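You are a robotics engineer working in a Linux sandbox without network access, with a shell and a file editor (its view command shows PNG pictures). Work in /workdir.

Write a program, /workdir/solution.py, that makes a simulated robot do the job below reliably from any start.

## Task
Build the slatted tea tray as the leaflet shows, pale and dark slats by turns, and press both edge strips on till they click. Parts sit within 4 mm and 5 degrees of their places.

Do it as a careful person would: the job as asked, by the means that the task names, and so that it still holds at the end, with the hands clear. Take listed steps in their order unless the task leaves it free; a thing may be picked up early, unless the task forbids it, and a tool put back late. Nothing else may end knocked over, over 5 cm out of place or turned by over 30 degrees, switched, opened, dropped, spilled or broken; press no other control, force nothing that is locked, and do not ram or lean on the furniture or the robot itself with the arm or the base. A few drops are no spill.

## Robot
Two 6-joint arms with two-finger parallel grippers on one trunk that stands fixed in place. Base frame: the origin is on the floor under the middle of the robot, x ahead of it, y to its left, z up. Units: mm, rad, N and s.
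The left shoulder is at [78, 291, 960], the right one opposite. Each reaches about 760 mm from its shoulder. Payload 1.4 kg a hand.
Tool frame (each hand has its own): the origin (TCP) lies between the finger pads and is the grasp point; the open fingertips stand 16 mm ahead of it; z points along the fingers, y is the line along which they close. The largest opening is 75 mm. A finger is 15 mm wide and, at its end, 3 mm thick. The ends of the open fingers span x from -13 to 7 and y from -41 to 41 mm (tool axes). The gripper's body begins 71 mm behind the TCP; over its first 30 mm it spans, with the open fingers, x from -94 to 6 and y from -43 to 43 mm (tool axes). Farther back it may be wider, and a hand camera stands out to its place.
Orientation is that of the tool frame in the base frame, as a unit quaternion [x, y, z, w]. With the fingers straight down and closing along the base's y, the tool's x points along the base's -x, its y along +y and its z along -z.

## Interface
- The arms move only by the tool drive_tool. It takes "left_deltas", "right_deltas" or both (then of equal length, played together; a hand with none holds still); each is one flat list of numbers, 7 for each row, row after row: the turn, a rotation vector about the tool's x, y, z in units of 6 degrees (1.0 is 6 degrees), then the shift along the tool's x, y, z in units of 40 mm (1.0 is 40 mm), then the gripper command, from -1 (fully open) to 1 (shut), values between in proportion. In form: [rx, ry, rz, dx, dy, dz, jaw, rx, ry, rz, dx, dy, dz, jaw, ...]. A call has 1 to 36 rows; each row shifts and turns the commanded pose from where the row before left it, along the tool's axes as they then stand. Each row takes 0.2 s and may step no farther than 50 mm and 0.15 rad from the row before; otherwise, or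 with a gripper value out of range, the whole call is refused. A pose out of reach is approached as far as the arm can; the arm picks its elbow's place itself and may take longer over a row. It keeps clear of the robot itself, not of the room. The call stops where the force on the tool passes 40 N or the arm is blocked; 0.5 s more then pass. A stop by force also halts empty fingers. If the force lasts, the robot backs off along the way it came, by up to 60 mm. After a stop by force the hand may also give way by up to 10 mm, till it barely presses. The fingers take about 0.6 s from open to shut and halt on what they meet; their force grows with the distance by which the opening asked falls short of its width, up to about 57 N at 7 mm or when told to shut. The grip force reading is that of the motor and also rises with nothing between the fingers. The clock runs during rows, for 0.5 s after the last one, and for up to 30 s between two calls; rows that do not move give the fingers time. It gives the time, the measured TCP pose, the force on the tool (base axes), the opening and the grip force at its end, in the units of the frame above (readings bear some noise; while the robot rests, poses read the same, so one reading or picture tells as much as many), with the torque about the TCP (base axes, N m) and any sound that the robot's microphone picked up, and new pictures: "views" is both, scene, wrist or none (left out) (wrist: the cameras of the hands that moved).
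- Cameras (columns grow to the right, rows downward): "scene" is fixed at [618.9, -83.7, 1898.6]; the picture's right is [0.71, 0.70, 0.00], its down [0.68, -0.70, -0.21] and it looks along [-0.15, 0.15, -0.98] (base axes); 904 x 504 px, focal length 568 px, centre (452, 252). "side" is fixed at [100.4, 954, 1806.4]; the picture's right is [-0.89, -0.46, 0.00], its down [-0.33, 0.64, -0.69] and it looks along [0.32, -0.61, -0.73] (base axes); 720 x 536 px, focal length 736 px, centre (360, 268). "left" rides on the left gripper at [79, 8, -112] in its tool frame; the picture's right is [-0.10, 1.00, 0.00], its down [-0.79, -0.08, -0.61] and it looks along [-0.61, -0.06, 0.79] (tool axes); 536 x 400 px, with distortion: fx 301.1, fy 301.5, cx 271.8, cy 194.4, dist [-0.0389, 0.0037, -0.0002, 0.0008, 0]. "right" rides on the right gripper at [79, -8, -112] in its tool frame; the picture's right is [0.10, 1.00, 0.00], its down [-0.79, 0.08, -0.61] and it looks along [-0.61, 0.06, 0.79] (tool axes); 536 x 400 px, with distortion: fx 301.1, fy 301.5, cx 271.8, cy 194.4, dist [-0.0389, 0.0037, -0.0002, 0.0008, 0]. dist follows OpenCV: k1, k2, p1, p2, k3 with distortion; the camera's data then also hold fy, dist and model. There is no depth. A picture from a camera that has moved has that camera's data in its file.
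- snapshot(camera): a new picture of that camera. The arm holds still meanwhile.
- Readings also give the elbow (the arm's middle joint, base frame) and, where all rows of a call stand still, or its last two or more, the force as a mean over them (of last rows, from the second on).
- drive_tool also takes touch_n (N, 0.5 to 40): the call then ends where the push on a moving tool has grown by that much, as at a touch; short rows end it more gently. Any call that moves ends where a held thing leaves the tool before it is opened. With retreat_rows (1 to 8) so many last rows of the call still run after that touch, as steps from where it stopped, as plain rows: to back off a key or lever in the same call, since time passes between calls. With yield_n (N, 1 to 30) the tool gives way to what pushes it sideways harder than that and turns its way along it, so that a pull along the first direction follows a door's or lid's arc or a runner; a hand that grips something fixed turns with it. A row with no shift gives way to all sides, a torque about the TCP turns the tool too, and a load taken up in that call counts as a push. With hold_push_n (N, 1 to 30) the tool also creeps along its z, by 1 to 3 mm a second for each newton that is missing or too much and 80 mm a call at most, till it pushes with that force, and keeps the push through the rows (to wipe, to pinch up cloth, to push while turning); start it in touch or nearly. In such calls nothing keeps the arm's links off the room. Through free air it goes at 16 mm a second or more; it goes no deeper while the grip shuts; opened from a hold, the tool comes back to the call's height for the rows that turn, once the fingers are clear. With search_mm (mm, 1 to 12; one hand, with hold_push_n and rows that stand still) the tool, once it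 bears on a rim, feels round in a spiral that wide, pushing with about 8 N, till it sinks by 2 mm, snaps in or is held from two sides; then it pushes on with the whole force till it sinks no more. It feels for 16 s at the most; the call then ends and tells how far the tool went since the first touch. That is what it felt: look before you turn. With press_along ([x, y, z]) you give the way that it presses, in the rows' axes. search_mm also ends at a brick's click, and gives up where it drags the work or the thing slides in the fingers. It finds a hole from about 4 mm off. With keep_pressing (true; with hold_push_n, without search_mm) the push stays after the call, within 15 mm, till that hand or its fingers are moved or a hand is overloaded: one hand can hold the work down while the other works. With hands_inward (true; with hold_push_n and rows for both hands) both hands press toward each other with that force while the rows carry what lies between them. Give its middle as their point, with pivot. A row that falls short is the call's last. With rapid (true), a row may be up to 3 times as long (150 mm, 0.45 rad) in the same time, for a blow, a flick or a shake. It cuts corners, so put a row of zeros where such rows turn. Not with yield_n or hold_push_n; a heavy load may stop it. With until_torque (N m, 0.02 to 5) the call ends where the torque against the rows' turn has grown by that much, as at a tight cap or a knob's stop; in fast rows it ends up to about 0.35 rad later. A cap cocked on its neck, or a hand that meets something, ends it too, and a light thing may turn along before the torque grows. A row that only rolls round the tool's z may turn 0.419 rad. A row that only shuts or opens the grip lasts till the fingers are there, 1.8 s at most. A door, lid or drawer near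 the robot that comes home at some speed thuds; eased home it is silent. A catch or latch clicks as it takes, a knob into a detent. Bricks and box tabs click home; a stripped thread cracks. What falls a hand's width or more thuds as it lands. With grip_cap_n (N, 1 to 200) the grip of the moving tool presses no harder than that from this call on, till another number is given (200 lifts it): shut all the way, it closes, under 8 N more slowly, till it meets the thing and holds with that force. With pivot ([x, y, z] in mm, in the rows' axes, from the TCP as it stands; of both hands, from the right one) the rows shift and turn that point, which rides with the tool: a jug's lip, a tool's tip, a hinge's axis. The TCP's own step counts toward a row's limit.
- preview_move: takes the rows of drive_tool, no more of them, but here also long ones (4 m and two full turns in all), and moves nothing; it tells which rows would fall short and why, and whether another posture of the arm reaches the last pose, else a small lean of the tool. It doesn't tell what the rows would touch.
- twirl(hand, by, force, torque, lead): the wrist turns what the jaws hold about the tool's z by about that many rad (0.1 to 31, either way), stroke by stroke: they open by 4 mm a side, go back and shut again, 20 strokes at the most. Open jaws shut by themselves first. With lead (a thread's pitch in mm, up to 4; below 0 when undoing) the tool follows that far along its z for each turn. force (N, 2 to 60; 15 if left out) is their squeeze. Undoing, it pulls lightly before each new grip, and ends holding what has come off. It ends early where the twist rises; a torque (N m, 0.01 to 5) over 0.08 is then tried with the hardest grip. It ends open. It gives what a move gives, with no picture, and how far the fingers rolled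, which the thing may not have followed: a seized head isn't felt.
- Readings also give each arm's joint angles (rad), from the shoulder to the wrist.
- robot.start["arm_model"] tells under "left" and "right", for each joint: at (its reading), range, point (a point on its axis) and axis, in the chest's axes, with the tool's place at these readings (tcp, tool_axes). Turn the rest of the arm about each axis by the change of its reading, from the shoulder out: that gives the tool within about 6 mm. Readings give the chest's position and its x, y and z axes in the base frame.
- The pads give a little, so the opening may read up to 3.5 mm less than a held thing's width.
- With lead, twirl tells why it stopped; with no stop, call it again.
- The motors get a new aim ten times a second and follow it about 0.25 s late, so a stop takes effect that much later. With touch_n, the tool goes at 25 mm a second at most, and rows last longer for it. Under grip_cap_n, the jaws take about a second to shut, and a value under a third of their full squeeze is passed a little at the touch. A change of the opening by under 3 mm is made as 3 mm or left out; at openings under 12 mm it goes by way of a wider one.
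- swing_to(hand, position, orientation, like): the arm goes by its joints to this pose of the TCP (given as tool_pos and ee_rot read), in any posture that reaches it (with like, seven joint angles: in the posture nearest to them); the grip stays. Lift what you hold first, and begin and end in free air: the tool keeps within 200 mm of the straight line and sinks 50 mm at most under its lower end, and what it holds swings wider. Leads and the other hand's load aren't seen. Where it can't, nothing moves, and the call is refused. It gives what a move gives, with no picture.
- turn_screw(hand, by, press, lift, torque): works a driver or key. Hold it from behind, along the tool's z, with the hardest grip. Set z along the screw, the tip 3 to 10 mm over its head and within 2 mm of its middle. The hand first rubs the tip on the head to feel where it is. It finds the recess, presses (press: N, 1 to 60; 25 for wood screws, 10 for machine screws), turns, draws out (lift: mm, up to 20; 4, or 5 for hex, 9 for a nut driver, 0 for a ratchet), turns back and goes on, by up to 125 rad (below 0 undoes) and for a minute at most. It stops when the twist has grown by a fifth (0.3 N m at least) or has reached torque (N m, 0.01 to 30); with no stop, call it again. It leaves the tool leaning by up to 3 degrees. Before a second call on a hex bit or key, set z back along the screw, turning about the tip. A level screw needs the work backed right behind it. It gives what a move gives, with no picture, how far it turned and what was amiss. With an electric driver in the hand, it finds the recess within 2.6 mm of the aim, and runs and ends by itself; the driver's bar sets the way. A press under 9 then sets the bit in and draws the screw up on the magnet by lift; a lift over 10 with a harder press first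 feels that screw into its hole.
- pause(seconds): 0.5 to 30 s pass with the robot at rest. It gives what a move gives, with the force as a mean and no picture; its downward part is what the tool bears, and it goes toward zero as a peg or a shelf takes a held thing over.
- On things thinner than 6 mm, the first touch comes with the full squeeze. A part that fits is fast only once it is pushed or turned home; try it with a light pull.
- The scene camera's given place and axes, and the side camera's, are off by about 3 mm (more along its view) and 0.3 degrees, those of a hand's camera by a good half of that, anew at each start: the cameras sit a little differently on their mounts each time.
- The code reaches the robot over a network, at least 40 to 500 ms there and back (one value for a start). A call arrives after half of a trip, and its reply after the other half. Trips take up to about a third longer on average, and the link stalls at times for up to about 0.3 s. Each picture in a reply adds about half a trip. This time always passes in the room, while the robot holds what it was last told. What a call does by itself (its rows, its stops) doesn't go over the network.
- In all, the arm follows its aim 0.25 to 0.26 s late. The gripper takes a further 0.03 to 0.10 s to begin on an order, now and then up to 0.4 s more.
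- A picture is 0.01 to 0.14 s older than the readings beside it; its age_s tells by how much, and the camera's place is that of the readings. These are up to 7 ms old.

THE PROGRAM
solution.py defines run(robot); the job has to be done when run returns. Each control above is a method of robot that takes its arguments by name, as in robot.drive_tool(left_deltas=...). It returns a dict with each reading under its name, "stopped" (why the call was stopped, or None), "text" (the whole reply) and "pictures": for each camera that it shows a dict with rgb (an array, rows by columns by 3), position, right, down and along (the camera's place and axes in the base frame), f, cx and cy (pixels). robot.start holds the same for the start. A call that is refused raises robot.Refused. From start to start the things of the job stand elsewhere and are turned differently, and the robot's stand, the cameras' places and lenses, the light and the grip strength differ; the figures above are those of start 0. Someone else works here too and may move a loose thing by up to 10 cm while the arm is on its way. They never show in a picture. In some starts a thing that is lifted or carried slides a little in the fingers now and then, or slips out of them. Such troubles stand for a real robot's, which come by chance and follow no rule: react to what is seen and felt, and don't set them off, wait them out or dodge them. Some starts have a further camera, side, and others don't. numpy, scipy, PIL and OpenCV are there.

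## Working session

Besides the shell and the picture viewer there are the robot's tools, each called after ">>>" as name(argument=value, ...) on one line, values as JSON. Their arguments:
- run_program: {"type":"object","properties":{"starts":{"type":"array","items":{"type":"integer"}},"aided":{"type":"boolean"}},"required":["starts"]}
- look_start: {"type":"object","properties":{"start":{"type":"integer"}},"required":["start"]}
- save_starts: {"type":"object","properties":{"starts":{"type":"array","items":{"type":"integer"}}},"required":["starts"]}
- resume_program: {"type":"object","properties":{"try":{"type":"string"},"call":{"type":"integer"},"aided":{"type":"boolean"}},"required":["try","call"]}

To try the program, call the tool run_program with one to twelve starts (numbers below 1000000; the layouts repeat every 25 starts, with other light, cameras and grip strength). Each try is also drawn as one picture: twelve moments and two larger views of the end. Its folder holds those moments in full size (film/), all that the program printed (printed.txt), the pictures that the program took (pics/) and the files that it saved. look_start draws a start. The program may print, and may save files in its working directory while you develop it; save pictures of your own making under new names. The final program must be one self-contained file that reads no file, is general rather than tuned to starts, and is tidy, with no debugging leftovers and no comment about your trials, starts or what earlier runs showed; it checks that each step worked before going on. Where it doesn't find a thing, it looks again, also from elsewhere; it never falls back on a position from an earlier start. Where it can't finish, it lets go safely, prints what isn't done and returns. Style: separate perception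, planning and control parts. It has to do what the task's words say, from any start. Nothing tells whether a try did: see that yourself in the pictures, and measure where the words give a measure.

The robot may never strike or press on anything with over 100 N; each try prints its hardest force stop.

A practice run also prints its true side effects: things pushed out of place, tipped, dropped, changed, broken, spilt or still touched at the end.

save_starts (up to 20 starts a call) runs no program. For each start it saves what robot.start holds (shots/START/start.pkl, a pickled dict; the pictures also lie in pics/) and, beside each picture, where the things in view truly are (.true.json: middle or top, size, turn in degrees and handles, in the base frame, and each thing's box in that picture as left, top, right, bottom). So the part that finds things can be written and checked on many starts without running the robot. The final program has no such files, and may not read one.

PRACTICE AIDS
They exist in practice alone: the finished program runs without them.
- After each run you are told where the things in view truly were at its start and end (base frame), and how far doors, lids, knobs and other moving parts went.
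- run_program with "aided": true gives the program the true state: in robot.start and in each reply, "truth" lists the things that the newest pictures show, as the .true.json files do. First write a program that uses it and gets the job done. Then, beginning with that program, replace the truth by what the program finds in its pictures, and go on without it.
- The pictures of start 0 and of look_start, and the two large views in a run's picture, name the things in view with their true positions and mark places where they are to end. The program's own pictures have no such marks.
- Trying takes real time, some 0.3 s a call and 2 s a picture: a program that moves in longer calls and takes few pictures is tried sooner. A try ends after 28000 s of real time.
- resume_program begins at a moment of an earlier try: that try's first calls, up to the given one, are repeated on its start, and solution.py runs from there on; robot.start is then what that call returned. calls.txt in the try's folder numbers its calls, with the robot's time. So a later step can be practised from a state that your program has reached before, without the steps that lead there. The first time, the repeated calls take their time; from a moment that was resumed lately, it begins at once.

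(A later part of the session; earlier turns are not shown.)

View /workdir/a.png

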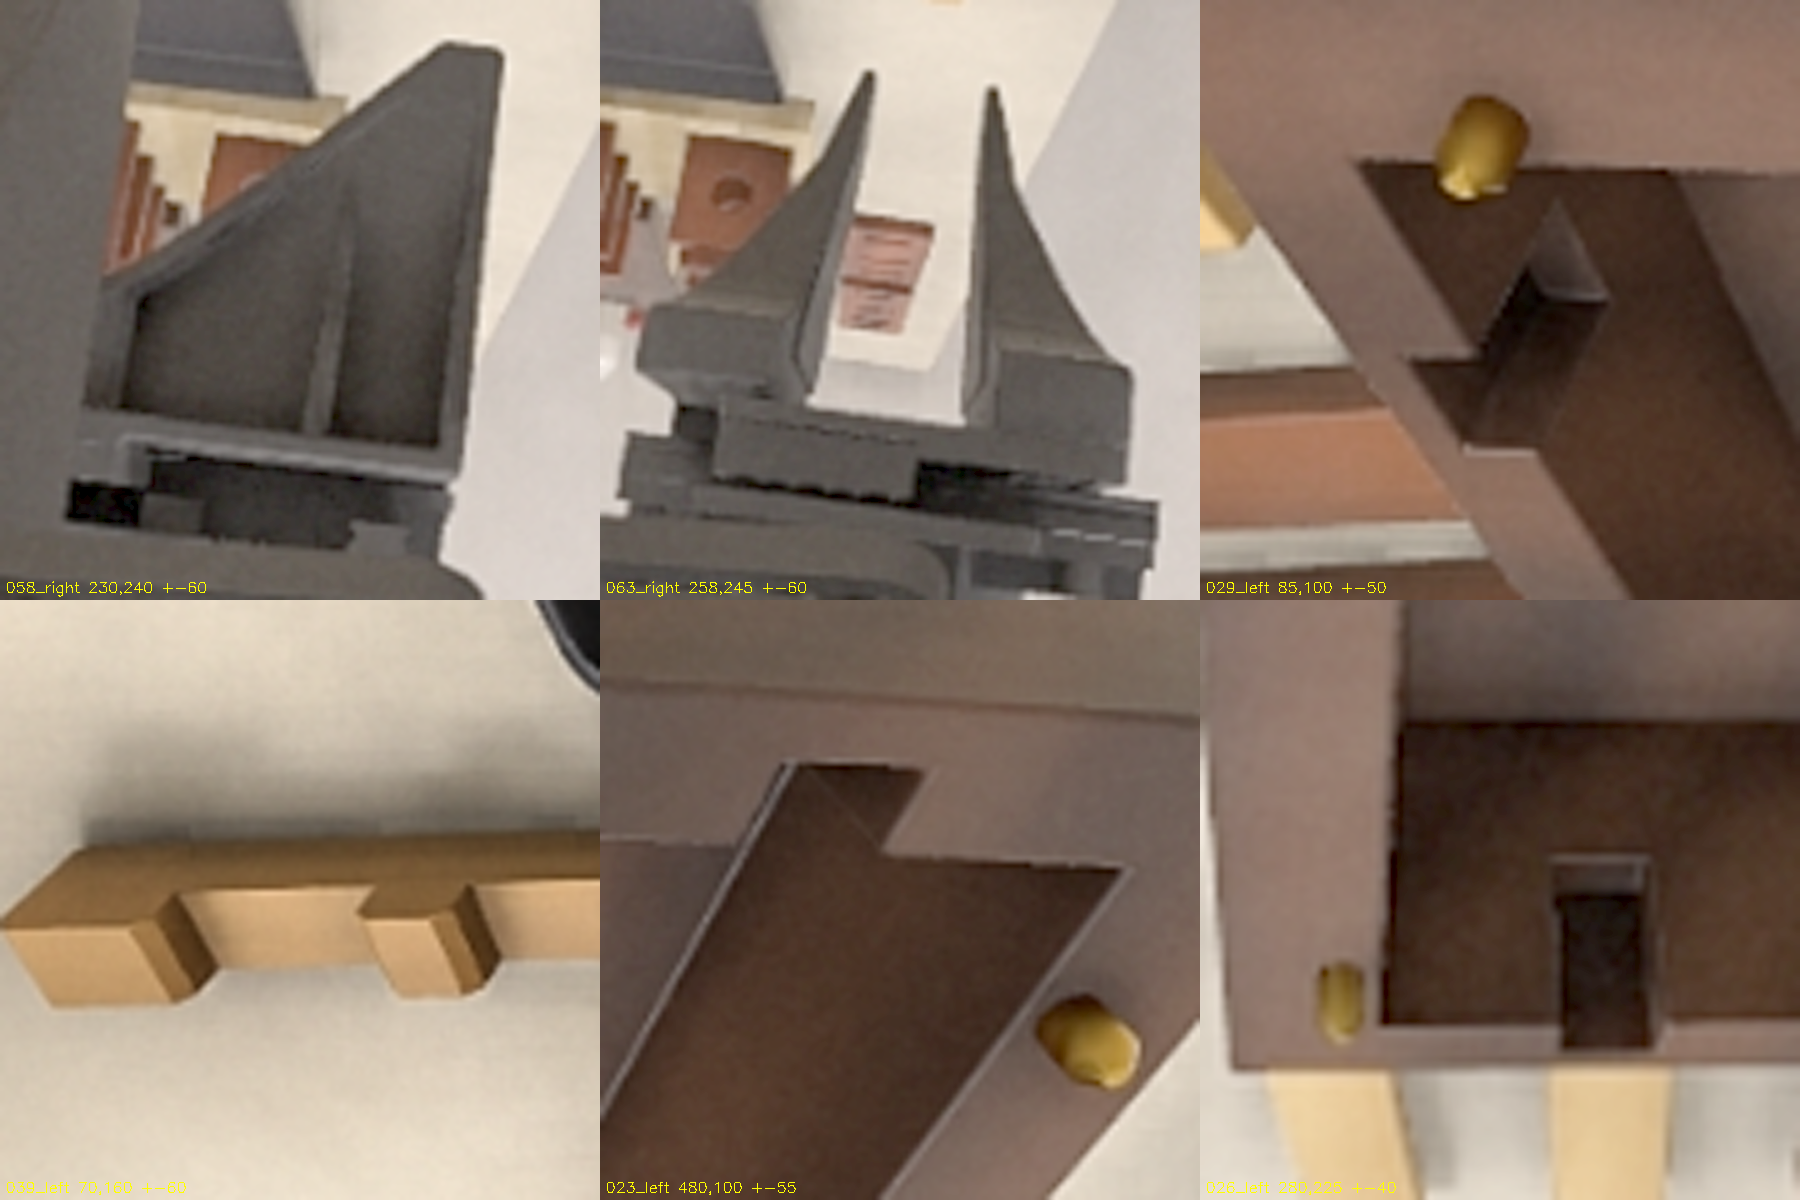

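```bash
mkdir -p /workdir/src; cd /workdir; cat > src/a_head.py <<'EOF'
"""Builds the slatted tea tray with two arms.

Parts of this file: geometry, the kit's and the robot's models, perception, planning, control
and the job itself. Lengths are in mm and poses are 4 x 4 matrices in the base frame.
"""
import itertools

import cv2
import numpy as np
from scipy.spatial import ConvexHull
from scipy.spatial.transform import Rotation

# ======================================================================================
# Geometry
# ======================================================================================

DEG = np.pi / 180
UP = np.array([0.0, 0.0, 1.0])


def rotation(vector):
    return cv2.Rodrigues(np.asarray(vector, float))[0]


def rotation_vector(matrix):
    return Rotation.from_matrix(matrix).as_rotvec()


def pose(position=(0, 0, 0), axes=None):
    matrix = np.eye(4)
    matrix[:3, 3] = position
    if axes is not None:
        matrix[:3, :3] = axes
    return matrix


def flat_pose(x, y, z, yaw=0.0):
    return pose((x, y, z), rotation((0, 0, yaw)))


def inverse(matrix):
    return pose(-matrix[:3, :3].T @ matrix[:3, 3], matrix[:3, :3].T)


def transform(matrix, points):
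    return np.asarray(points) @ matrix[:3, :3].T + matrix[:3, 3]


def step_pose(step):
    """The pose for six numbers: a shift and a rotation vector."""
    return pose(step[:3], rotation(step[3:]))


def step_between(start, end):
    """The shift and rotation vector from one pose to another, in the first one's axes."""
    relative = inverse(start) @ end
    return np.r_[relative[:3, 3], rotation_vector(relative[:3, :3])]


def shifted(matrix, shift):
    return pose(matrix[:3, 3] + shift, matrix[:3, :3])


def blend(start, end, share):
    return start @ step_pose(step_between(start, end) * share)


def yaw_of(matrix):
    return np.arctan2(matrix[1, 0], matrix[0, 0])


def wrap(angle, period=2 * np.pi):
    return (angle + period / 2) % period - period / 2


def unit(vectors):
    return vectors / np.maximum(np.linalg.norm(vectors, axis=-1, keepdims=True), 1e-9)


def spread(shift, turn_deg):
    """Six standard deviations, from those of the shift and of the turn."""
    return np.r_[np.ones(3) * shift, np.ones(3) * turn_deg * DEG]


class Solid:
    """A convex piece of one material."""

    def __init__(self, corners, material):
        self.corners = np.asarray(corners, float)
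        self.material = material
        self.hull = ConvexHull(self.corners)
        self.planes = np.unique(np.round(self.hull.equations, 5) + 0.0, axis=0)

    def depth(self, points):
        """Roughly how far the points lie outside; below zero inside."""
        return (points @ self.planes[:, :3].T + self.planes[:, 3]).max(axis=-1)

    def edges(self):
        """Each edge's two ends and the normals of its two faces."""
        normals = self.hull.equations[:, :3]
        for face, corners in enumerate(self.hull.simplices):
            for k, other in enumerate(self.hull.neighbors[face]):
                if face < other and normals[face] @ normals[other] < 0.999:
                    start, end = self.corners[np.delete(corners, k)]
                    yield start, end, normals[face], normals[other]

    def hit(self, origin, rays):
        """Where rays from one origin enter (inf for a miss), and the normal there."""
        slope = rays @ self.planes[:, :3].T
        slope[np.abs(slope) < 1e-9] = 1e-9
        reach = -(self.planes[:, :3] @ origin + self.planes[:, 3]) / slope
        entries = np.where(slope < 0, reach, -np.inf)
        face, entry = entries.argmax(axis=1), entries.max(axis=1)
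        leave = np.where(slope > 0, reach, np.inf).min(axis=1)
        return np.where((entry < leave) & (entry > 0), entry, np.inf), self.planes[face, :3]


def box(xs, ys, zs, material):
    return Solid(list(itertools.product(xs, ys, zs)), material)


def ring(x, y, z, radius, count):
    angles = (np.arange(count) + 0.5) * 2 * np.pi / count
    return np.c_[x + radius * np.cos(angles), y + radius * np.sin(angles), np.full(count, z)]


class Shape:
    """A union of solids, with points along its edges that can be sought in pictures."""

    def __init__(self, solids, spacing=None):
        self.solids = solids
        corners = np.vstack([solid.corners for solid in solids])
        self.low, self.high = corners.min(axis=0), corners.max(axis=0)
        self.bounds = box(*zip(self.low - 0.1, self.high + 0.1), None)
        self.points = np.zeros((0, 3))
        if spacing:
            self._sample_edges(spacing)

    def _sample_edges(self, spacing):
        found = []
        for solid in self.solids:
            for start, end, first, second in solid.edges():
                length = np.linalg.norm(end - start)
                if length < 1.0:
                    continue
                count = int(np.ceil(length / spacing))
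                along = (end - start) / length
                points = start + np.outer((np.arange(count) + 0.5) / count, end - start)
                bare = np.ones(count, bool)
                for normal, other in ((first, second), (second, first)):
                    probes = points + 0.1 * (normal - unit(other - normal * (other @ normal)))
                    for neighbour in self.solids:
                        if neighbour is not solid and neighbour.material == solid.material:
                            bare &= neighbour.depth(probes) > 0
                found += [np.r_[point, along * length / count, first, second] for point in points[bare]]
        found = np.array(found)
        self.points, self.tangents, self.first_faces, self.second_faces = np.split(found, 4, axis=1)

    def depth(self, points):
        return np.min([solid.depth(points) for solid in self.solids], axis=0)
EOF
cat > src/b_models.py <<'EOF'


# ======================================================================================
# Models of the kit. A part's origin is the middle of its underside, x runs along it.
# ======================================================================================

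TABLE, PALE, DARK, WALNUT, BLACK, BRASS, HOLE, ROBOT = range(8)
COLOURS = np.array([(215, 207, 185), (222, 178, 108), (140, 85, 58), (112, 74, 62), (52, 52, 57),
                    (165, 122, 35), (35, 22, 16), (58, 58, 58)], float)
TABLE_Z = 740.0
G = dict(FL=150., FW=91., FH=60., IL=135., IW=71., FLOOR=8., PY=42., PW=7., PL=144., PZ=38., PEGX=120., PEGY=79., PEGR=3.0, PEGH=6.5, PEGT=1.5,
         HX=120., HY=0., HR=3.5, PITCH=36., NW=13., NZ=13., CH=2., CZ=18., BL=143., BW=6., BH=20., SL=69.5, SW=12., SH=12., EL=150., EW=15., EH=12.,
         RIM=14., PANL=134., PANW=69., TAPER=3., RIBL=40., RIBW=4.5, RIBH=23.)
SIDES = (-1, 1)


def frame_shape(g=G):
    solids = [box((-g['FL'], g['FL']), (-g['FW'], g['FW']), (0, g['FLOOR']), WALNUT)]
    for s in SIDES:
        solids.append(box((-g['FL'], g['FL']), (s * g['IW'], s * g['FW']), (g['FLOOR'], g['FH']), WALNUT))
        solids.append(box((s * g['IL'], s * g['FL']), (-g['IW'], g['IW']), (g['FLOOR'], g['PZ']), WALNUT))
        solids.append(box((s * g['PL'], s * g['FL']), (-g['IW'], g['IW']), (g['PZ'], g['FH']), WALNUT))
        a, b = g['PY'] - g['PW'], g['PY'] + g['PW']
        for ys in ((-g['IW'], -b), (-a, a), (b, g['IW'])):
            solids.append(box((s * g['IL'], s * g['PL']), ys, (g['PZ'], g['FH']), WALNUT))
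        for t in SIDES:
            x, y = s * g['PEGX'], t * g['PEGY']
            solids.append(Solid(np.vstack([ring(x, y, g['FH'], g['PEGR'], 8), ring(x, y, g['FH'] + g['PEGH'], g['PEGR'], 8), ring(x, y, 70, g['PEGT'], 8)]), BRASS))
    return Shape(solids, 4.0)


def pan_shape(g=G):
    outline = [(sx * (g['PANL'] - inset - a), sy * (g['PANW'] - inset - b), z) for sx in SIDES for sy in SIDES
               for inset, z in ((g['TAPER'], 0), (0, g['RIM'])) for a, b in ((0, 7), (2, 2), (7, 0))]
    return Shape([Solid(outline, BLACK), box((-g['RIBL'], g['RIBL']), (-g['RIBW'], g['RIBW']), (2, g['RIBH']), BLACK)], 4.0)


def bearer_shape(g=G):
    solids = [box((-g['BL'], g['BL']), (-g['BW'], g['BW']), (0, g['NZ']), PALE)]
    for k in range(8):
        left, right = (k - 4) * g['PITCH'] + g['NW'], (k - 3) * g['PITCH'] - g['NW']
        foot = (left if k else -g['BL'], right if k < 7 else g['BL'])
        top = (left + g['CH'] if k else -g['BL'], right - g['CH'] if k < 7 else g['BL'])
        solids.append(Solid([(x, s * g['BW'], z) for s in SIDES for xs, z in ((foot, g['NZ']), (foot, g['CZ']), (top, g['BH'])) for x in xs], PALE))
    return Shape(solids, 3.0)


def slat_shape(material, g=G):
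    return Shape([box((-g['SL'], g['SL']), (-g['SW'], g['SW']), (0, g['SH']), material)], 3.0)


def strip_shape(g=G):
    holes = [Solid(np.vstack([ring(s * g['HX'], g['HY'], z, g['HR'], 10) for z in (-0.05, g['EH'] + 0.05)]), HOLE) for s in SIDES]
    return Shape([box((-g['EL'], g['EL']), (-g['EW'], g['EW']), (0, g['EH']), WALNUT)] + holes, 4.0)


# ======================================================================================
# Models of the hand, in the tool frame, a little larger than life
# ======================================================================================

def finger_shape(side):
    """A finger whose pad lies in the plane y = 0."""
    sections = ((17.5, -12, 7.5, 4.5), (-10, -38, 8, 11), (-50, -80, 8, 34), (-74, -84, 8, 36))
    rims = [[(x, side * y, z) for x in (back, front) for y in (-1.2, thick)] for z, back, front, thick in sections]
    return Shape([Solid(lower + upper, ROBOT) for lower, upper in zip(rims, rims[1:])])


FINGERS = {side: finger_shape(side) for side in SIDES}
PALM = Shape([box((-95, 8), (-52, 52), (-105, -59), ROBOT), box((-78, -10), (-34, 34), (-200, -105), ROBOT)])
CAMERA_MOUNT = Shape([box((52, 112), (-32, 32), (-150, -98), ROBOT), box((-10, 80), (-16, 16), (-160, -128), ROBOT)])
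EOF
cat > src/c_fit.py <<'EOF'


# ======================================================================================
# Perception: fitting the models' edges to pictures
# ======================================================================================

class Node:
    """An uncertain pose, relative to its parent. With no spread it is taken as known."""

    def __init__(self, local, sigma=None, parent=None):
        self.local, self.parent = local, parent
        self.expect(local, sigma)

    def expect(self, local, sigma):
        self.local = self.mean = local
        self.information = None if sigma is None else np.diag(np.asarray(sigma, float) ** -2)
        self.covariance = None if sigma is None else np.diag(np.asarray(sigma, float) ** 2)

    @property
    def pose(self):
        return self.local if self.parent is None else self.parent.pose @ self.local

    def chain(self):
        return [self] + (self.parent.chain() if self.parent else [])


class Body:
    """A shape that rides on a node."""

    def __init__(self, shape, node):
        self.shape, self.node = shape, node

    @property
    def pose(self):
        return self.node.pose


class View:
    """A picture with its camera, and the robot's bodies that may hide things in it."""

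    def __init__(self, picture, node, screens=()):
        self.image = cv2.GaussianBlur(picture["rgb"].astype(np.float32), (0, 0), 0.6)
        self.focal = np.array([picture["f"], picture.get("fy", picture["f"])])
        self.centre = np.array([picture["cx"], picture["cy"]]) - 0.5
        self.lens = np.asarray(picture.get("dist", np.zeros(5)), float)
        self.node, self.screens = node, list(screens)

    def project(self, points):
        """Pixels of points given in the base frame; far off the picture for those out of view."""
        seen = transform(inverse(self.node.pose), points)
        depth = np.maximum(seen[..., 2], 1.0)
        x, y = seen[..., 0] / depth, seen[..., 1] / depth
        k1, k2, p1, p2, _ = self.lens
        square = np.minimum(x * x + y * y, 4.0)
        radial = 1 + square * (k1 + square * k2)
        bent = np.stack([x * radial + 2 * p1 * x * y + p2 * (square + 2 * x * x),
                         y * radial + p1 * (square + 2 * y * y) + 2 * p2 * x * y], axis=-1)
        return np.where(((seen[..., 2] > 20) & (square < 4))[..., None], bent * self.focal + self.centre, -1e4)

    def contains(self, pixels, margin=3):
        height, width = self.image.shape[:2]
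        return ((pixels >= margin) & (pixels <= np.array([width, height]) - 1 - margin)).all(axis=-1)

    def colours(self, pixels):
        """Colours at a table of pixels."""
        return cv2.remap(self.image, pixels.astype(np.float32), None, cv2.INTER_LINEAR,
                         borderMode=cv2.BORDER_REPLICATE)

    def cast(self, targets, bodies):
        """What the camera sees toward each target: the share of the way, material and normal."""
        origin = self.node.pose[:3, 3]
        rays = targets - origin
        share = np.where(rays[:, 2] < -1e-6, (TABLE_Z - 0.3 - origin[2]) / np.minimum(rays[:, 2], -1e-6), 1e6)
        material, normal = np.full(len(rays), TABLE), np.tile(UP, (len(rays), 1))
        for body in list(bodies) + self.screens:
            place = body.pose
            start, local = transform(inverse(place), origin), rays @ place[:3, :3]
            near = np.arange(len(rays))
            if body.shape.bounds.depth(start) > 0:
                near = np.flatnonzero(np.isfinite(body.shape.bounds.hit(start, local)[0]))
            for solid in body.shape.solids if len(near) else ():
                entry, face = solid.hit(start, local[near])
                nearer = entry < share[near]
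                rows = near[nearer]
                share[rows], material[rows] = entry[nearer], solid.material
                normal[rows] = face[nearer] @ place[:3, :3].T
        return share, material, normal


def expected_colour(material, normal):
    return COLOURS[material] * (0.6 + 0.4 * np.clip(normal[:, 2:], -0.3, 1))


class Outline:
    """The edge points of one body that one view should show, and the step in colour across each."""

    LEAST_CONTRAST = 18.0

    def __init__(self, view, body, bodies):
        self.view, self.body = view, body
        shape, place = body.shape, body.pose
        points = transform(place, shape.points)
        sight = unit(view.node.pose[:3, 3] - points) @ place[:3, :3]
        facing = np.maximum((sight * shape.first_faces).sum(1), (sight * shape.second_faces).sum(1))
        self.rows = np.flatnonzero((facing > 0.05) & view.contains(view.project(points)))
        self.contrast, self.clean = np.zeros((0, 3)), np.zeros(0, bool)
        if len(self.rows):
            self._keep_visible(points[self.rows], bodies)
        self.found = self.normals = np.zeros((len(self.rows), 2))
        self.weights = np.zeros(len(self.rows))

    def _keep_visible(self, points, bodies):
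        view = self.view
        sight = points - view.node.pose[:3, 3]
        distance = np.linalg.norm(sight, axis=1)
        across = unit(np.cross(sight, self.body.shape.tangents[self.rows] @ self.body.pose[:3, :3].T))
        pixel = across * (distance / view.focal[0])[:, None]
        offsets = (-2.2, -0.3, 0.3, 2.2, 0.0)
        targets = np.vstack([points + offset * pixel for offset in offsets])
        share, material, normal = view.cast(targets, bodies)
        colour = expected_colour(material, normal).reshape(len(offsets), -1, 3)
        share, material = share.reshape(len(offsets), -1), material.reshape(len(offsets), -1)
        contrast = colour[2] - colour[1]
        size = np.linalg.norm(contrast, axis=1)
        beside = np.linalg.norm(colour[0] - colour[1], axis=1) + np.linalg.norm(colour[3] - colour[2], axis=1)
        keep = ((1 - share[4]) * distance < 0.6) & (material != ROBOT).all(axis=0) & (size > self.LEAST_CONTRAST)
        keep &= beside < 0.8 * size
        toward = view.project(points + pixel) - view.project(points)
        self.rows = self.rows[keep]
        flip = np.sign((self.geometry()[2] * toward[keep]).sum(1))
        self.contrast = contrast[keep] * flip[:, None]

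    def __len__(self):
        return len(self.rows)

    def geometry(self):
        """The points in the base frame, their pixels, the edges' normals and spacing in pixels."""
        shape, place = self.body.shape, self.body.pose
        points = transform(place, shape.points[self.rows])
        pixels = self.view.project(points)
        along = (self.view.project(points + 0.1 * shape.tangents[self.rows] @ place[:3, :3].T) - pixels) * 10
        return points, pixels, unit(along[:, ::-1] * (1, -1)), np.linalg.norm(along, axis=1)

    def response(self, reach):
        """How much the picture looks like the expected step, each half pixel along the normals."""
        _, pixels, normals, spacing = self.geometry()
        offsets = np.arange(-reach - 1, reach + 1.01, 0.5)
        line = pixels[:, None] + offsets[:, None] * normals[:, None]
        along = (normals[:, ::-1] * (1, -1) * np.minimum(spacing / 3, 2.0)[:, None])[:, None]
        profile = sum(self.view.colours(line + k * along) for k in (-1, 0, 1)) / 3
        profile = np.einsum("nkc,nc->nk", profile, unit(self.contrast))
        size = np.linalg.norm(self.contrast, axis=1)[:, None]
        return offsets[2:-2], (profile[:, 4:] - profile[:, :-4]) / size, size[:, 0]

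    def measure(self, reach):
        """Seeks each point's edge within so many pixels."""
        _, pixels, self.normals, spacing = self.geometry()
        offsets, response, size = self.response(reach)
        middle = response[:, 1:-1]
        peaks = (middle >= response[:, :-2]) & (middle > response[:, 2:]) & (middle > 0.1) & (middle * size[:, None] > 5)
        score = np.where(peaks, np.minimum(middle, 0.45) * np.exp(-(offsets[1:-1] / reach) ** 2), 0)
        rows, best = np.arange(len(self)), score.argmax(axis=1) + 1
        before, peak, after = (response[rows, best + k] for k in (-1, 0, 1))
        fine = np.clip(0.25 * (after - before) / np.maximum(2 * peak - before - after, 1e-6), -0.25, 0.25)
        self.found = pixels + (offsets[best] + fine)[:, None] * self.normals
        self.weights = (score.max(axis=1) > 0) * np.minimum(spacing / 6, 1) * np.clip(peak * size / 30, 0, 1)

    def misses(self):
        """How far, in pixels, each point lies from the edge found for it."""
        return ((self.geometry()[1] - self.found) * self.normals).sum(1)

    def support(self):
        """The number of points that lie on an edge in the picture."""
        return int(((self.weights > 0) & (np.abs(self.misses()) < 1.2)).sum()) if len(self) else 0

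    def jacobians(self):
        """For each uncertain node, how the misses change with a step of it."""
        points = transform(self.body.pose, self.body.shape.points[self.rows])
        pixels = self.view.project(points)
        slope = np.stack([((self.view.project(points + 0.05 * axis) - pixels) * self.normals).sum(1) * 20
                          for axis in np.eye(3)], axis=1)
        of_body, of_view = self.body.node.chain(), self.view.node.chain()
        for node in of_body + of_view:
            if node.information is not None and (node in of_body) != (node in of_view):
                place = node.pose
                local = slope @ place[:3, :3] * (1 if node in of_body else -1)
                yield node, np.c_[local, np.cross(transform(inverse(place), points), local)]


PIXEL_NOISE = 0.8


def adjust(outlines, nodes, tolerance):
    """One robust Gauss-Newton step on the nodes. Returns the posterior information matrix."""
    where = {node: slice(6 * k, 6 * k + 6) for k, node in enumerate(nodes)}
    information, gradient = np.zeros((6 * len(nodes),) * 2), np.zeros(6 * len(nodes))
    for node, block in where.items():
        information[block, block] += node.information
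        gradient[block] += node.information @ step_between(node.mean, node.local)
    for outline in outlines:
        misses = outline.misses()
        weights = outline.weights / (1 + (misses / tolerance) ** 2) ** 2 / PIXEL_NOISE ** 2
        blocks = [(where[node], jacobian) for node, jacobian in outline.jacobians() if node in where]
        for block, jacobian in blocks:
            gradient[block] += jacobian.T @ (weights * misses)
            for other, second in blocks:
                information[block, other] += jacobian.T @ (weights[:, None] * second)
    step = -np.linalg.solve(information, gradient)
    for node, block in where.items():
        node.local = node.local @ step_pose(step[block])
    return information


def outlines_of(views, targets, bodies):
    every = (Outline(view, body, bodies) for view in views for body in targets)
    return [outline for outline in every if len(outline)]


def fit(views, targets, bodies, nodes, reaches=((8, 5), (3, 2))):
    """Moves the nodes till the targets' edges lie on those in the pictures. Returns the outlines."""
    for stage in reaches:
        outlines = outlines_of(views, targets, bodies)
        for reach in stage:
            for outline in outlines:
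                outline.measure(reach)
            for share in (0.8, 0.5):
                information = adjust(outlines, nodes, share * reach)
    covariance = np.linalg.inv(information)
    for k, node in enumerate(nodes):
        node.covariance = covariance[6 * k:6 * k + 6, 6 * k:6 * k + 6]
    return outlines


def camera_pose(picture):
    u, _, v = np.linalg.svd(np.c_[picture["right"], picture["down"], picture["along"]])
    return pose(picture["position"], u @ v)


def hand_bodies(node, opening, own_camera):
    bodies = [Body(PALM, node)] + [Body(FINGERS[side], Node(pose((0, side * opening / 2, 0)), parent=node))
                                   for side in SIDES]
    return bodies if own_camera else bodies + [Body(CAMERA_MOUNT, node)]


def slide_search(view, outlines, reach, turns=(0.0,)):
    """The turn of the camera that lays the outlines best on the picture's edges."""
    blurred = cv2.GaussianBlur(view.image, (0, 0), 2.0)
    slopes = np.dstack([cv2.Sobel(blurred, -1, 1, 0), cv2.Sobel(blurred, -1, 0, 1)]) / 8
    points, _, normals, spacing = (np.concatenate(x) for x in zip(*(o.geometry() for o in outlines)))
    contrast = np.vstack([o.contrast for o in outlines])
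    pick = np.flatnonzero(np.diff(np.floor(np.cumsum(spacing) / max(spacing.sum() / 400, 6)), prepend=0))
    size = np.linalg.norm(contrast[pick], axis=1)
    pattern = (normals[pick, :, None] * (contrast[pick] / size[:, None] ** 2)[:, None]).reshape(-1, 6)
    seen = transform(inverse(view.node.pose), points[pick])
    angles = np.arange(-reach, reach + 1e-9, 2.5 / view.focal[0])
    best = (-np.inf, None)
    for turn, tilt in itertools.product(turns, angles):
        vectors = np.c_[np.full(len(angles), tilt), angles, np.full(len(angles), turn)]
        turned = np.einsum("nj,kji->kni", seen, Rotation.from_rotvec(vectors).as_matrix())
        pixels = view.project(transform(view.node.pose, turned))
        column, row = np.clip(np.rint(pixels), 0, np.array(slopes.shape[1::-1]) - 1).astype(int).transpose(2, 0, 1)
        response = np.clip((slopes[row, column] * pattern).sum(-1) * 6, -0.3, 0.7) * view.contains(pixels)
        scores = response @ np.minimum(size / 120, 1)
        if scores.max() > best[0]:
            best = (scores.max(), vectors[scores.argmax()])
    return pose(axes=rotation(best[1]))
EOF
cat > dev/lib.py <<'EOF'
import glob,pickle,time,json,sys
exec(''.join(open(f).read() for f in sorted(glob.glob('/workdir/src/[a-c]_*.py'))))
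np.set_printoptions(precision=2, suppress=True, linewidth=200)
def read(r,h): return pose(r[h+'_tool_pos'],Rotation.from_quat(r[h+'_ee_rot']).as_matrix())
def draw(view,outlines,S=2,mask=False,bodies=()):
    im=cv2.resize(np.clip(view.image,0,255).astype(np.uint8)[...,::-1],None,fx=S,fy=S,interpolation=cv2.INTER_CUBIC)
    for o in outlines:
        if o.view is not view: continue
        px=o.geometry()[1]; m=o.misses()
        for p,w,e in zip(px,o.weights,m):
            c=(0,255,0) if w>0 and abs(e)<0.6 else (255,255,0) if w>0 and abs(e)<1.2 else (0,0,255)
            cv2.circle(im,tuple(int(v) for v in ((p+0.5)*S-0.5)*16),16,c,-1,cv2.LINE_AA,4)
    if mask:
        H,W=view.image.shape[:2]; u,v=np.meshgrid(np.arange(W),np.arange(H))
        K=np.array([[view.focal[0],0,view.centre[0]],[0,view.focal[1],view.centre[1]],[0,0,1]])
        xy=cv2.undistortPoints(np.stack([u,v],-1).reshape(-1,1,2).astype(np.float32),K,view.lens).reshape(-1,2)
        _,m,_=view.cast(transform(view.node.pose,np.c_[xy,np.ones(len(xy))]*100),bodies)
        m=cv2.resize((m==ROBOT).reshape(H,W).astype(np.uint8),None,fx=S,fy=S,interpolation=cv2.INTER_NEAREST)
        cv2.drawContours(im,cv2.findContours(m,cv2.RETR_LIST,cv2.CHAIN_APPROX_NONE)[0],-1,(255,0,255),1)
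    return im
def grid(ims,cols,name):
    h=max(i.shape[0] for i in ims); w=max(i.shape[1] for i in ims)
    ims=[cv2.copyMakeBorder(i,0,h-i.shape[0],0,w-i.shape[1],0) for i in ims]
    while len(ims)%cols: ims.append(np.zeros_like(ims[0]))
    cv2.imwrite(name,np.vstack([np.hstack(ims[i:i+cols]) for i in range(0,len(ims),cols)]))
EOF
cat > dev/geo1.py <<'EOF'
exec(open('/workdir/dev/lib.py').read())
L=pickle.load(open('runs/004_start12/log.pkl','rb'))
def shapes(g): return {'tea tray frame':frame_shape(g),'drip pan':pan_shape(g),'notched bearer':bearer_shape(g),'pale slat':slat_shape(PALE,g),'dark slat':slat_shape(DARK,g),'edge strip':strip_shape(g)}
SH=shapes(G); print({k:len(v.points) for k,v in SH.items()})
T=[t for t in L[-1][2]['truth'] if t['name'] in SH]; T=[t for t in L[1][2]['truth'] if t['name'] in SH]
for i,(h,_,r) in enumerate(L):
    print(i,[t['centre'] for t in r.get('truth',[]) if t['name']=='edge strip'],end=' ')
bodies=[Body(SH[t['name']],Node(flat_pose(*t['centre'][:2],740,t['yaw']*DEG),spread((1,1,.01),(.01,.01,.5)))) for t in T]
for b,t in zip(bodies,T): b.name=t['name']
views=[];ims=[]
for i,(h,_,r) in enumerate(L):
    if h in('left','right') and h in (r.get('pictures') or {}) and i<35:
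        p=r['pictures'][h]; Tr=read(r,h); t0=time.time()
        tool=Node(Tr,spread(15,4)); mount=inverse(Tr)@camera_pose(p)
        v=View(p,Node(mount,parent=tool),hand_bodies(tool,r[h+'_opening'],True)); v.tool=tool; v.r=r; v.h=h; v.i=i
        tg=[b for b in bodies if not (b.name=='edge strip' and b.pose[0,3]<380)]
        o=outlines_of([v],tg,bodies)
        d=slide_search(v,o,8*DEG,np.arange(-6,7,2)*DEG)
        tool.local=tool.local@mount@d@inverse(mount); t1=time.time()
        o=fit([v],tg,bodies,[tool],((16,10),(8,5),(3,2)))
        e=step_between(Tr,tool.pose)
        print(i,h,e[:3],e[3:]/DEG,sum(x.support() for x in o),sum(len(x) for x in o),'%.1f %.1f'%(t1-t0,time.time()-t1))
        views.append(v); ims.append(draw(v,o,1,mask=i in(1,3)))
grid(ims[:20],4,'a.png')
pickle.dump({v.i:v.tool.pose for v in views},open('dev/geo1.pkl','wb'))
EOF
python3 dev/geo1.py
```

```text
{'tea tray frame': 1026, 'drip pan': 512, 'notched bearer': 608, 'pale slat': 236, 'dark slat': 236, 'edge strip': 464}
0 [[346.0, 62.0, 746.0], [417.0, 16.0, 746.0]] 1 [[346.0, 62.0, 746.0], [417.0, 16.0, 746.0]] 2 [[346.0, 62.0, 746.0], [417.0, 16.0, 746.0]] 3 [[346.0, 62.0, 746.0], [417.0, 16.0, 746.0]] 4 [[346.0, 62.0, 746.0], [417.0, 16.0, 746.0]] 5 [[346.0, 62.0, 746.0], [417.0, 16.0, 746.0]] 6 [[346.0, 62.0, 746.0], [417.0, 16.0, 746.0]] 7 [[346.0, 62.0, 746.0], [417.0, 16.0, 746.0]] 8 [[346.0, 62.0, 746.0], [417.0, 16.0, 746.0]] 9 [[346.0, 62.0, 746.0], [417.0, 16.0, 746.0]] 10 [[346.0, 62.0, 746.0], [417.0, 16.0, 746.0]] 11 [[346.0, 62.0, 746.0], [417.0, 16.0, 746.0]] 12 [[346.0, 62.0, 746.0], [417.0, 16.0, 746.0]] 13 [[346.0, 62.0, 746.0], [417.0, 16.0, 746.0]] 14 [[346.0, 62.0, 746.0], [417.0, 16.0, 746.0]] 15 [[346.0, 62.0, 746.0], [417.0, 16.0, 746.0]] 16 [[346.0, 62.0, 746.0],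 [417.0, 16.0, 746.0]] 17 [[346.0, 62.0, 746.0], [417.0, 16.0, 746.0]] 18 [[346.0, 62.0, 746.0], [417.0, 16.0, 746.0]] 19 [[346.0, 62.0, 746.0], [417.0, 16.0, 746.0]] 20 [[346.0, 62.0, 746.0], [417.0, 16.0, 746.0]] 21 [[346.0, 62.0, 746.0], [417.0, 16.0, 746.0]] 22 [[346.0, 62.0, 746.0], [417.0, 16.0, 746.0]] 23 [[346.0, 62.0, 746.0], [417.0, 16.0, 746.0]] 24 [[357.0, 15.0, 746.0], [417.0, 16.0, 746.0]] 25 [[358.0, 12.0, 746.0], [417.0, 16.0, 746.0]] 26 [[358.0, 12.0, 746.0], [417.0, 16.0, 746.0]] 27 [[358.0, 12.0, 746.0], [417.0, 16.0, 746.0]] 28 [[358.0, 12.0, 746.0], [417.0, 16.0, 746.0]] 29 [[358.0, 12.0, 746.0], [417.0, 16.0, 746.0]] 30 [[358.0, 12.0, 746.0], [417.0, 16.0, 746.0]] 31 [[358.0, 12.0, 746.0], [417.0, 16.0, 746.0]] 32 [[358.0, 12.0, 746.0], [417.0, 16.0, 746.0]] 33 [[358.0, 12.0, 746.0], [417.0, 16.0, 746.0]] 34 [[358.0, 12.0, 746.0], [417.0, 16.0, 746.0]] 35 [[358.0, 12.0, 746.0], [417.0, 16.0, 746.0]] 36 [[358.0, 12.0, 746.0], [417.0, 16.0, 746.0]] 37 [[358.0, 12.0, 746.0], [417.0, 16.0, 746.0]] 38 [[358.0, 12.0, 746.0], [417.0, 16.0, 746.0]] 39 [[358.0, 12.0, 746.0], [417.0, 16.0, 746.0]] 40 [[358.0, 12.0, 746.0], [417.0, 16.0, 746.0]] 41 [[358.0, 12.0, 746.0], [417.0, 16.0, 746.0]] 42 [[358.0, 12.0, 746.0], [417.0, 16.0, 746.0]] 43 [[358.0, 12.0, 746.0], [417.0, 16.0, 746.0]] 44 [[358.0, 12.0, 746.0], [417.0, 16.0, 746.0]] 45 [[358.0, 12.0, 746.0], [417.0, 16.0, 746.0]] 46 [[358.0, 12.0, 746.0], [417.0, 16.0, 746.0]] 47 [[358.0, 12.0, 746.0], [417.0, 16.0, 746.0]] 48 [[358.0, 12.0, 746.0], [417.0, 16.0, 746.0]] 1 left [-0.93 -0.45  2.89] [ 3.07 -2.01 -1.38] 944 1278 0.5 0.2
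3 right [ 2.89  2.34 -1.36] [-1.61 -3.1  -1.19] 1356 1499 0.5 0.2
4 right [ 3.33  0.8  -2.85] [-1.74 -2.52 -1.19] 1118 1229 0.5 0.2
5 right [ 0.28  2.49 -1.63] [ 1.21 -3.09 -1.  ] 542 759 0.5 0.3
6 right [-1.22 -0.58 -0.86] [ 2.22 -2.65 -1.1 ] 520 746 0.6 0.3
7 right [-1.77 -1.49 -2.64] [ 1.72 -1.93 -2.14] 635 835 0.6 0.2
8 right [-1.24  3.19 -2.82] [-0.03 -2.38 -1.45] 565 783 0.5 0.2
9 right [ 4.4   5.06 -3.45] [-1.66 -1.14 -0.72] 853 1082 0.5 0.2
10 right [ 3.82  2.59 -6.67] [-1.7  -1.19 -1.28] 620 731 0.5 0.1
11 right [ 2.38  3.46 -0.64] [-1.33 -1.45 -0.7 ] 381 492 0.5 0.2
12 right [-4.4   0.58 -2.83] [ 1.85 -2.57 -1.58] 229 294 0.3 0.2
13 right [-1.87 -1.02 -3.28] [ 3.3  -1.98 -1.45] 685 931 0.6 0.3
14 right [ 3.62  0.04 -5.4 ] [ 2.11 -3.16 -1.46] 559 707 0.5 0.2
15 right [ 0.94 -2.21 -3.56] [-0.36 -3.54 -1.64] 810 870 0.4 0.2
16 left [ 1.86 -1.07 -0.29] [ 3.02 -0.88 -1.51] 888 1201 0.5 0.2
17 left [ 2.11 -1.31  0.41] [ 3.03 -0.76 -1.29] 517 761 0.5 0.2
18 left [ 1.35 -0.12  0.71] [-0.98 -2.56 -1.25] 280 400 0.4 0.2
19 left [ 2.43 -0.1  -2.  ] [-1.63 -2.34 -0.98] 377 501 0.4 0.2
20 left [ 3.64 -0.   -0.69] [-0.29 -2.73 -1.  ] 578 651 0.3 0.2
21 left [ 1.89 -1.87  1.58] [ 1.69 -2.1  -1.29] 383 545 0.4 0.2
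22 left [ 3.45 -0.89 -0.33] [ 2.7   0.07 -1.84] 592 780 0.5 0.2
23 left [-0.66 -3.17  7.06] [-0.96 -3.93 -1.22] 204 323 0.3 0.1
24 left [ 0.75 -0.23  0.53] [ 0.98 -2.65 -1.35] 112 160 0.2 0.1
25 left [ 1.27 -0.56 -0.39] [ 3.23 -0.98 -1.17] 333 499 0.4 0.1
26 left [0.11 0.54 0.27] [ 3.92 -0.44 -1.22] 333 574 0.5 0.1
27 left [-1.01 -0.3  -0.54] [ 2.32 -1.43 -1.24] 280 524 0.5 0.1
28 left [ 1.62  2.97 -1.99] [-1.73 -2.09 -0.83] 394 566 0.4 0.2
29 left [ 3.4  -0.26  2.34] [-2.25 -3.65 -1.93] 474 673 0.5 0.2
30 left [3.35 5.92 2.89] [-0.91 -2.97 -0.31] 215 320 0.3 0.2
31 left [1.63 1.48 3.15] [ 3.   -3.11 -1.78] 391 552 0.4 0.1
32 left [0.06 3.44 1.7 ] [ 2.53 -2.8  -1.69] 323 423 0.3 0.1
33 left [4.26 2.15 0.05] [-0.43 -3.65 -1.87] 647 838 0.5 0.2
34 left [-0.89  2.38  2.77] [ 3.41 -1.85 -1.47] 672 930 0.5 0.1
```

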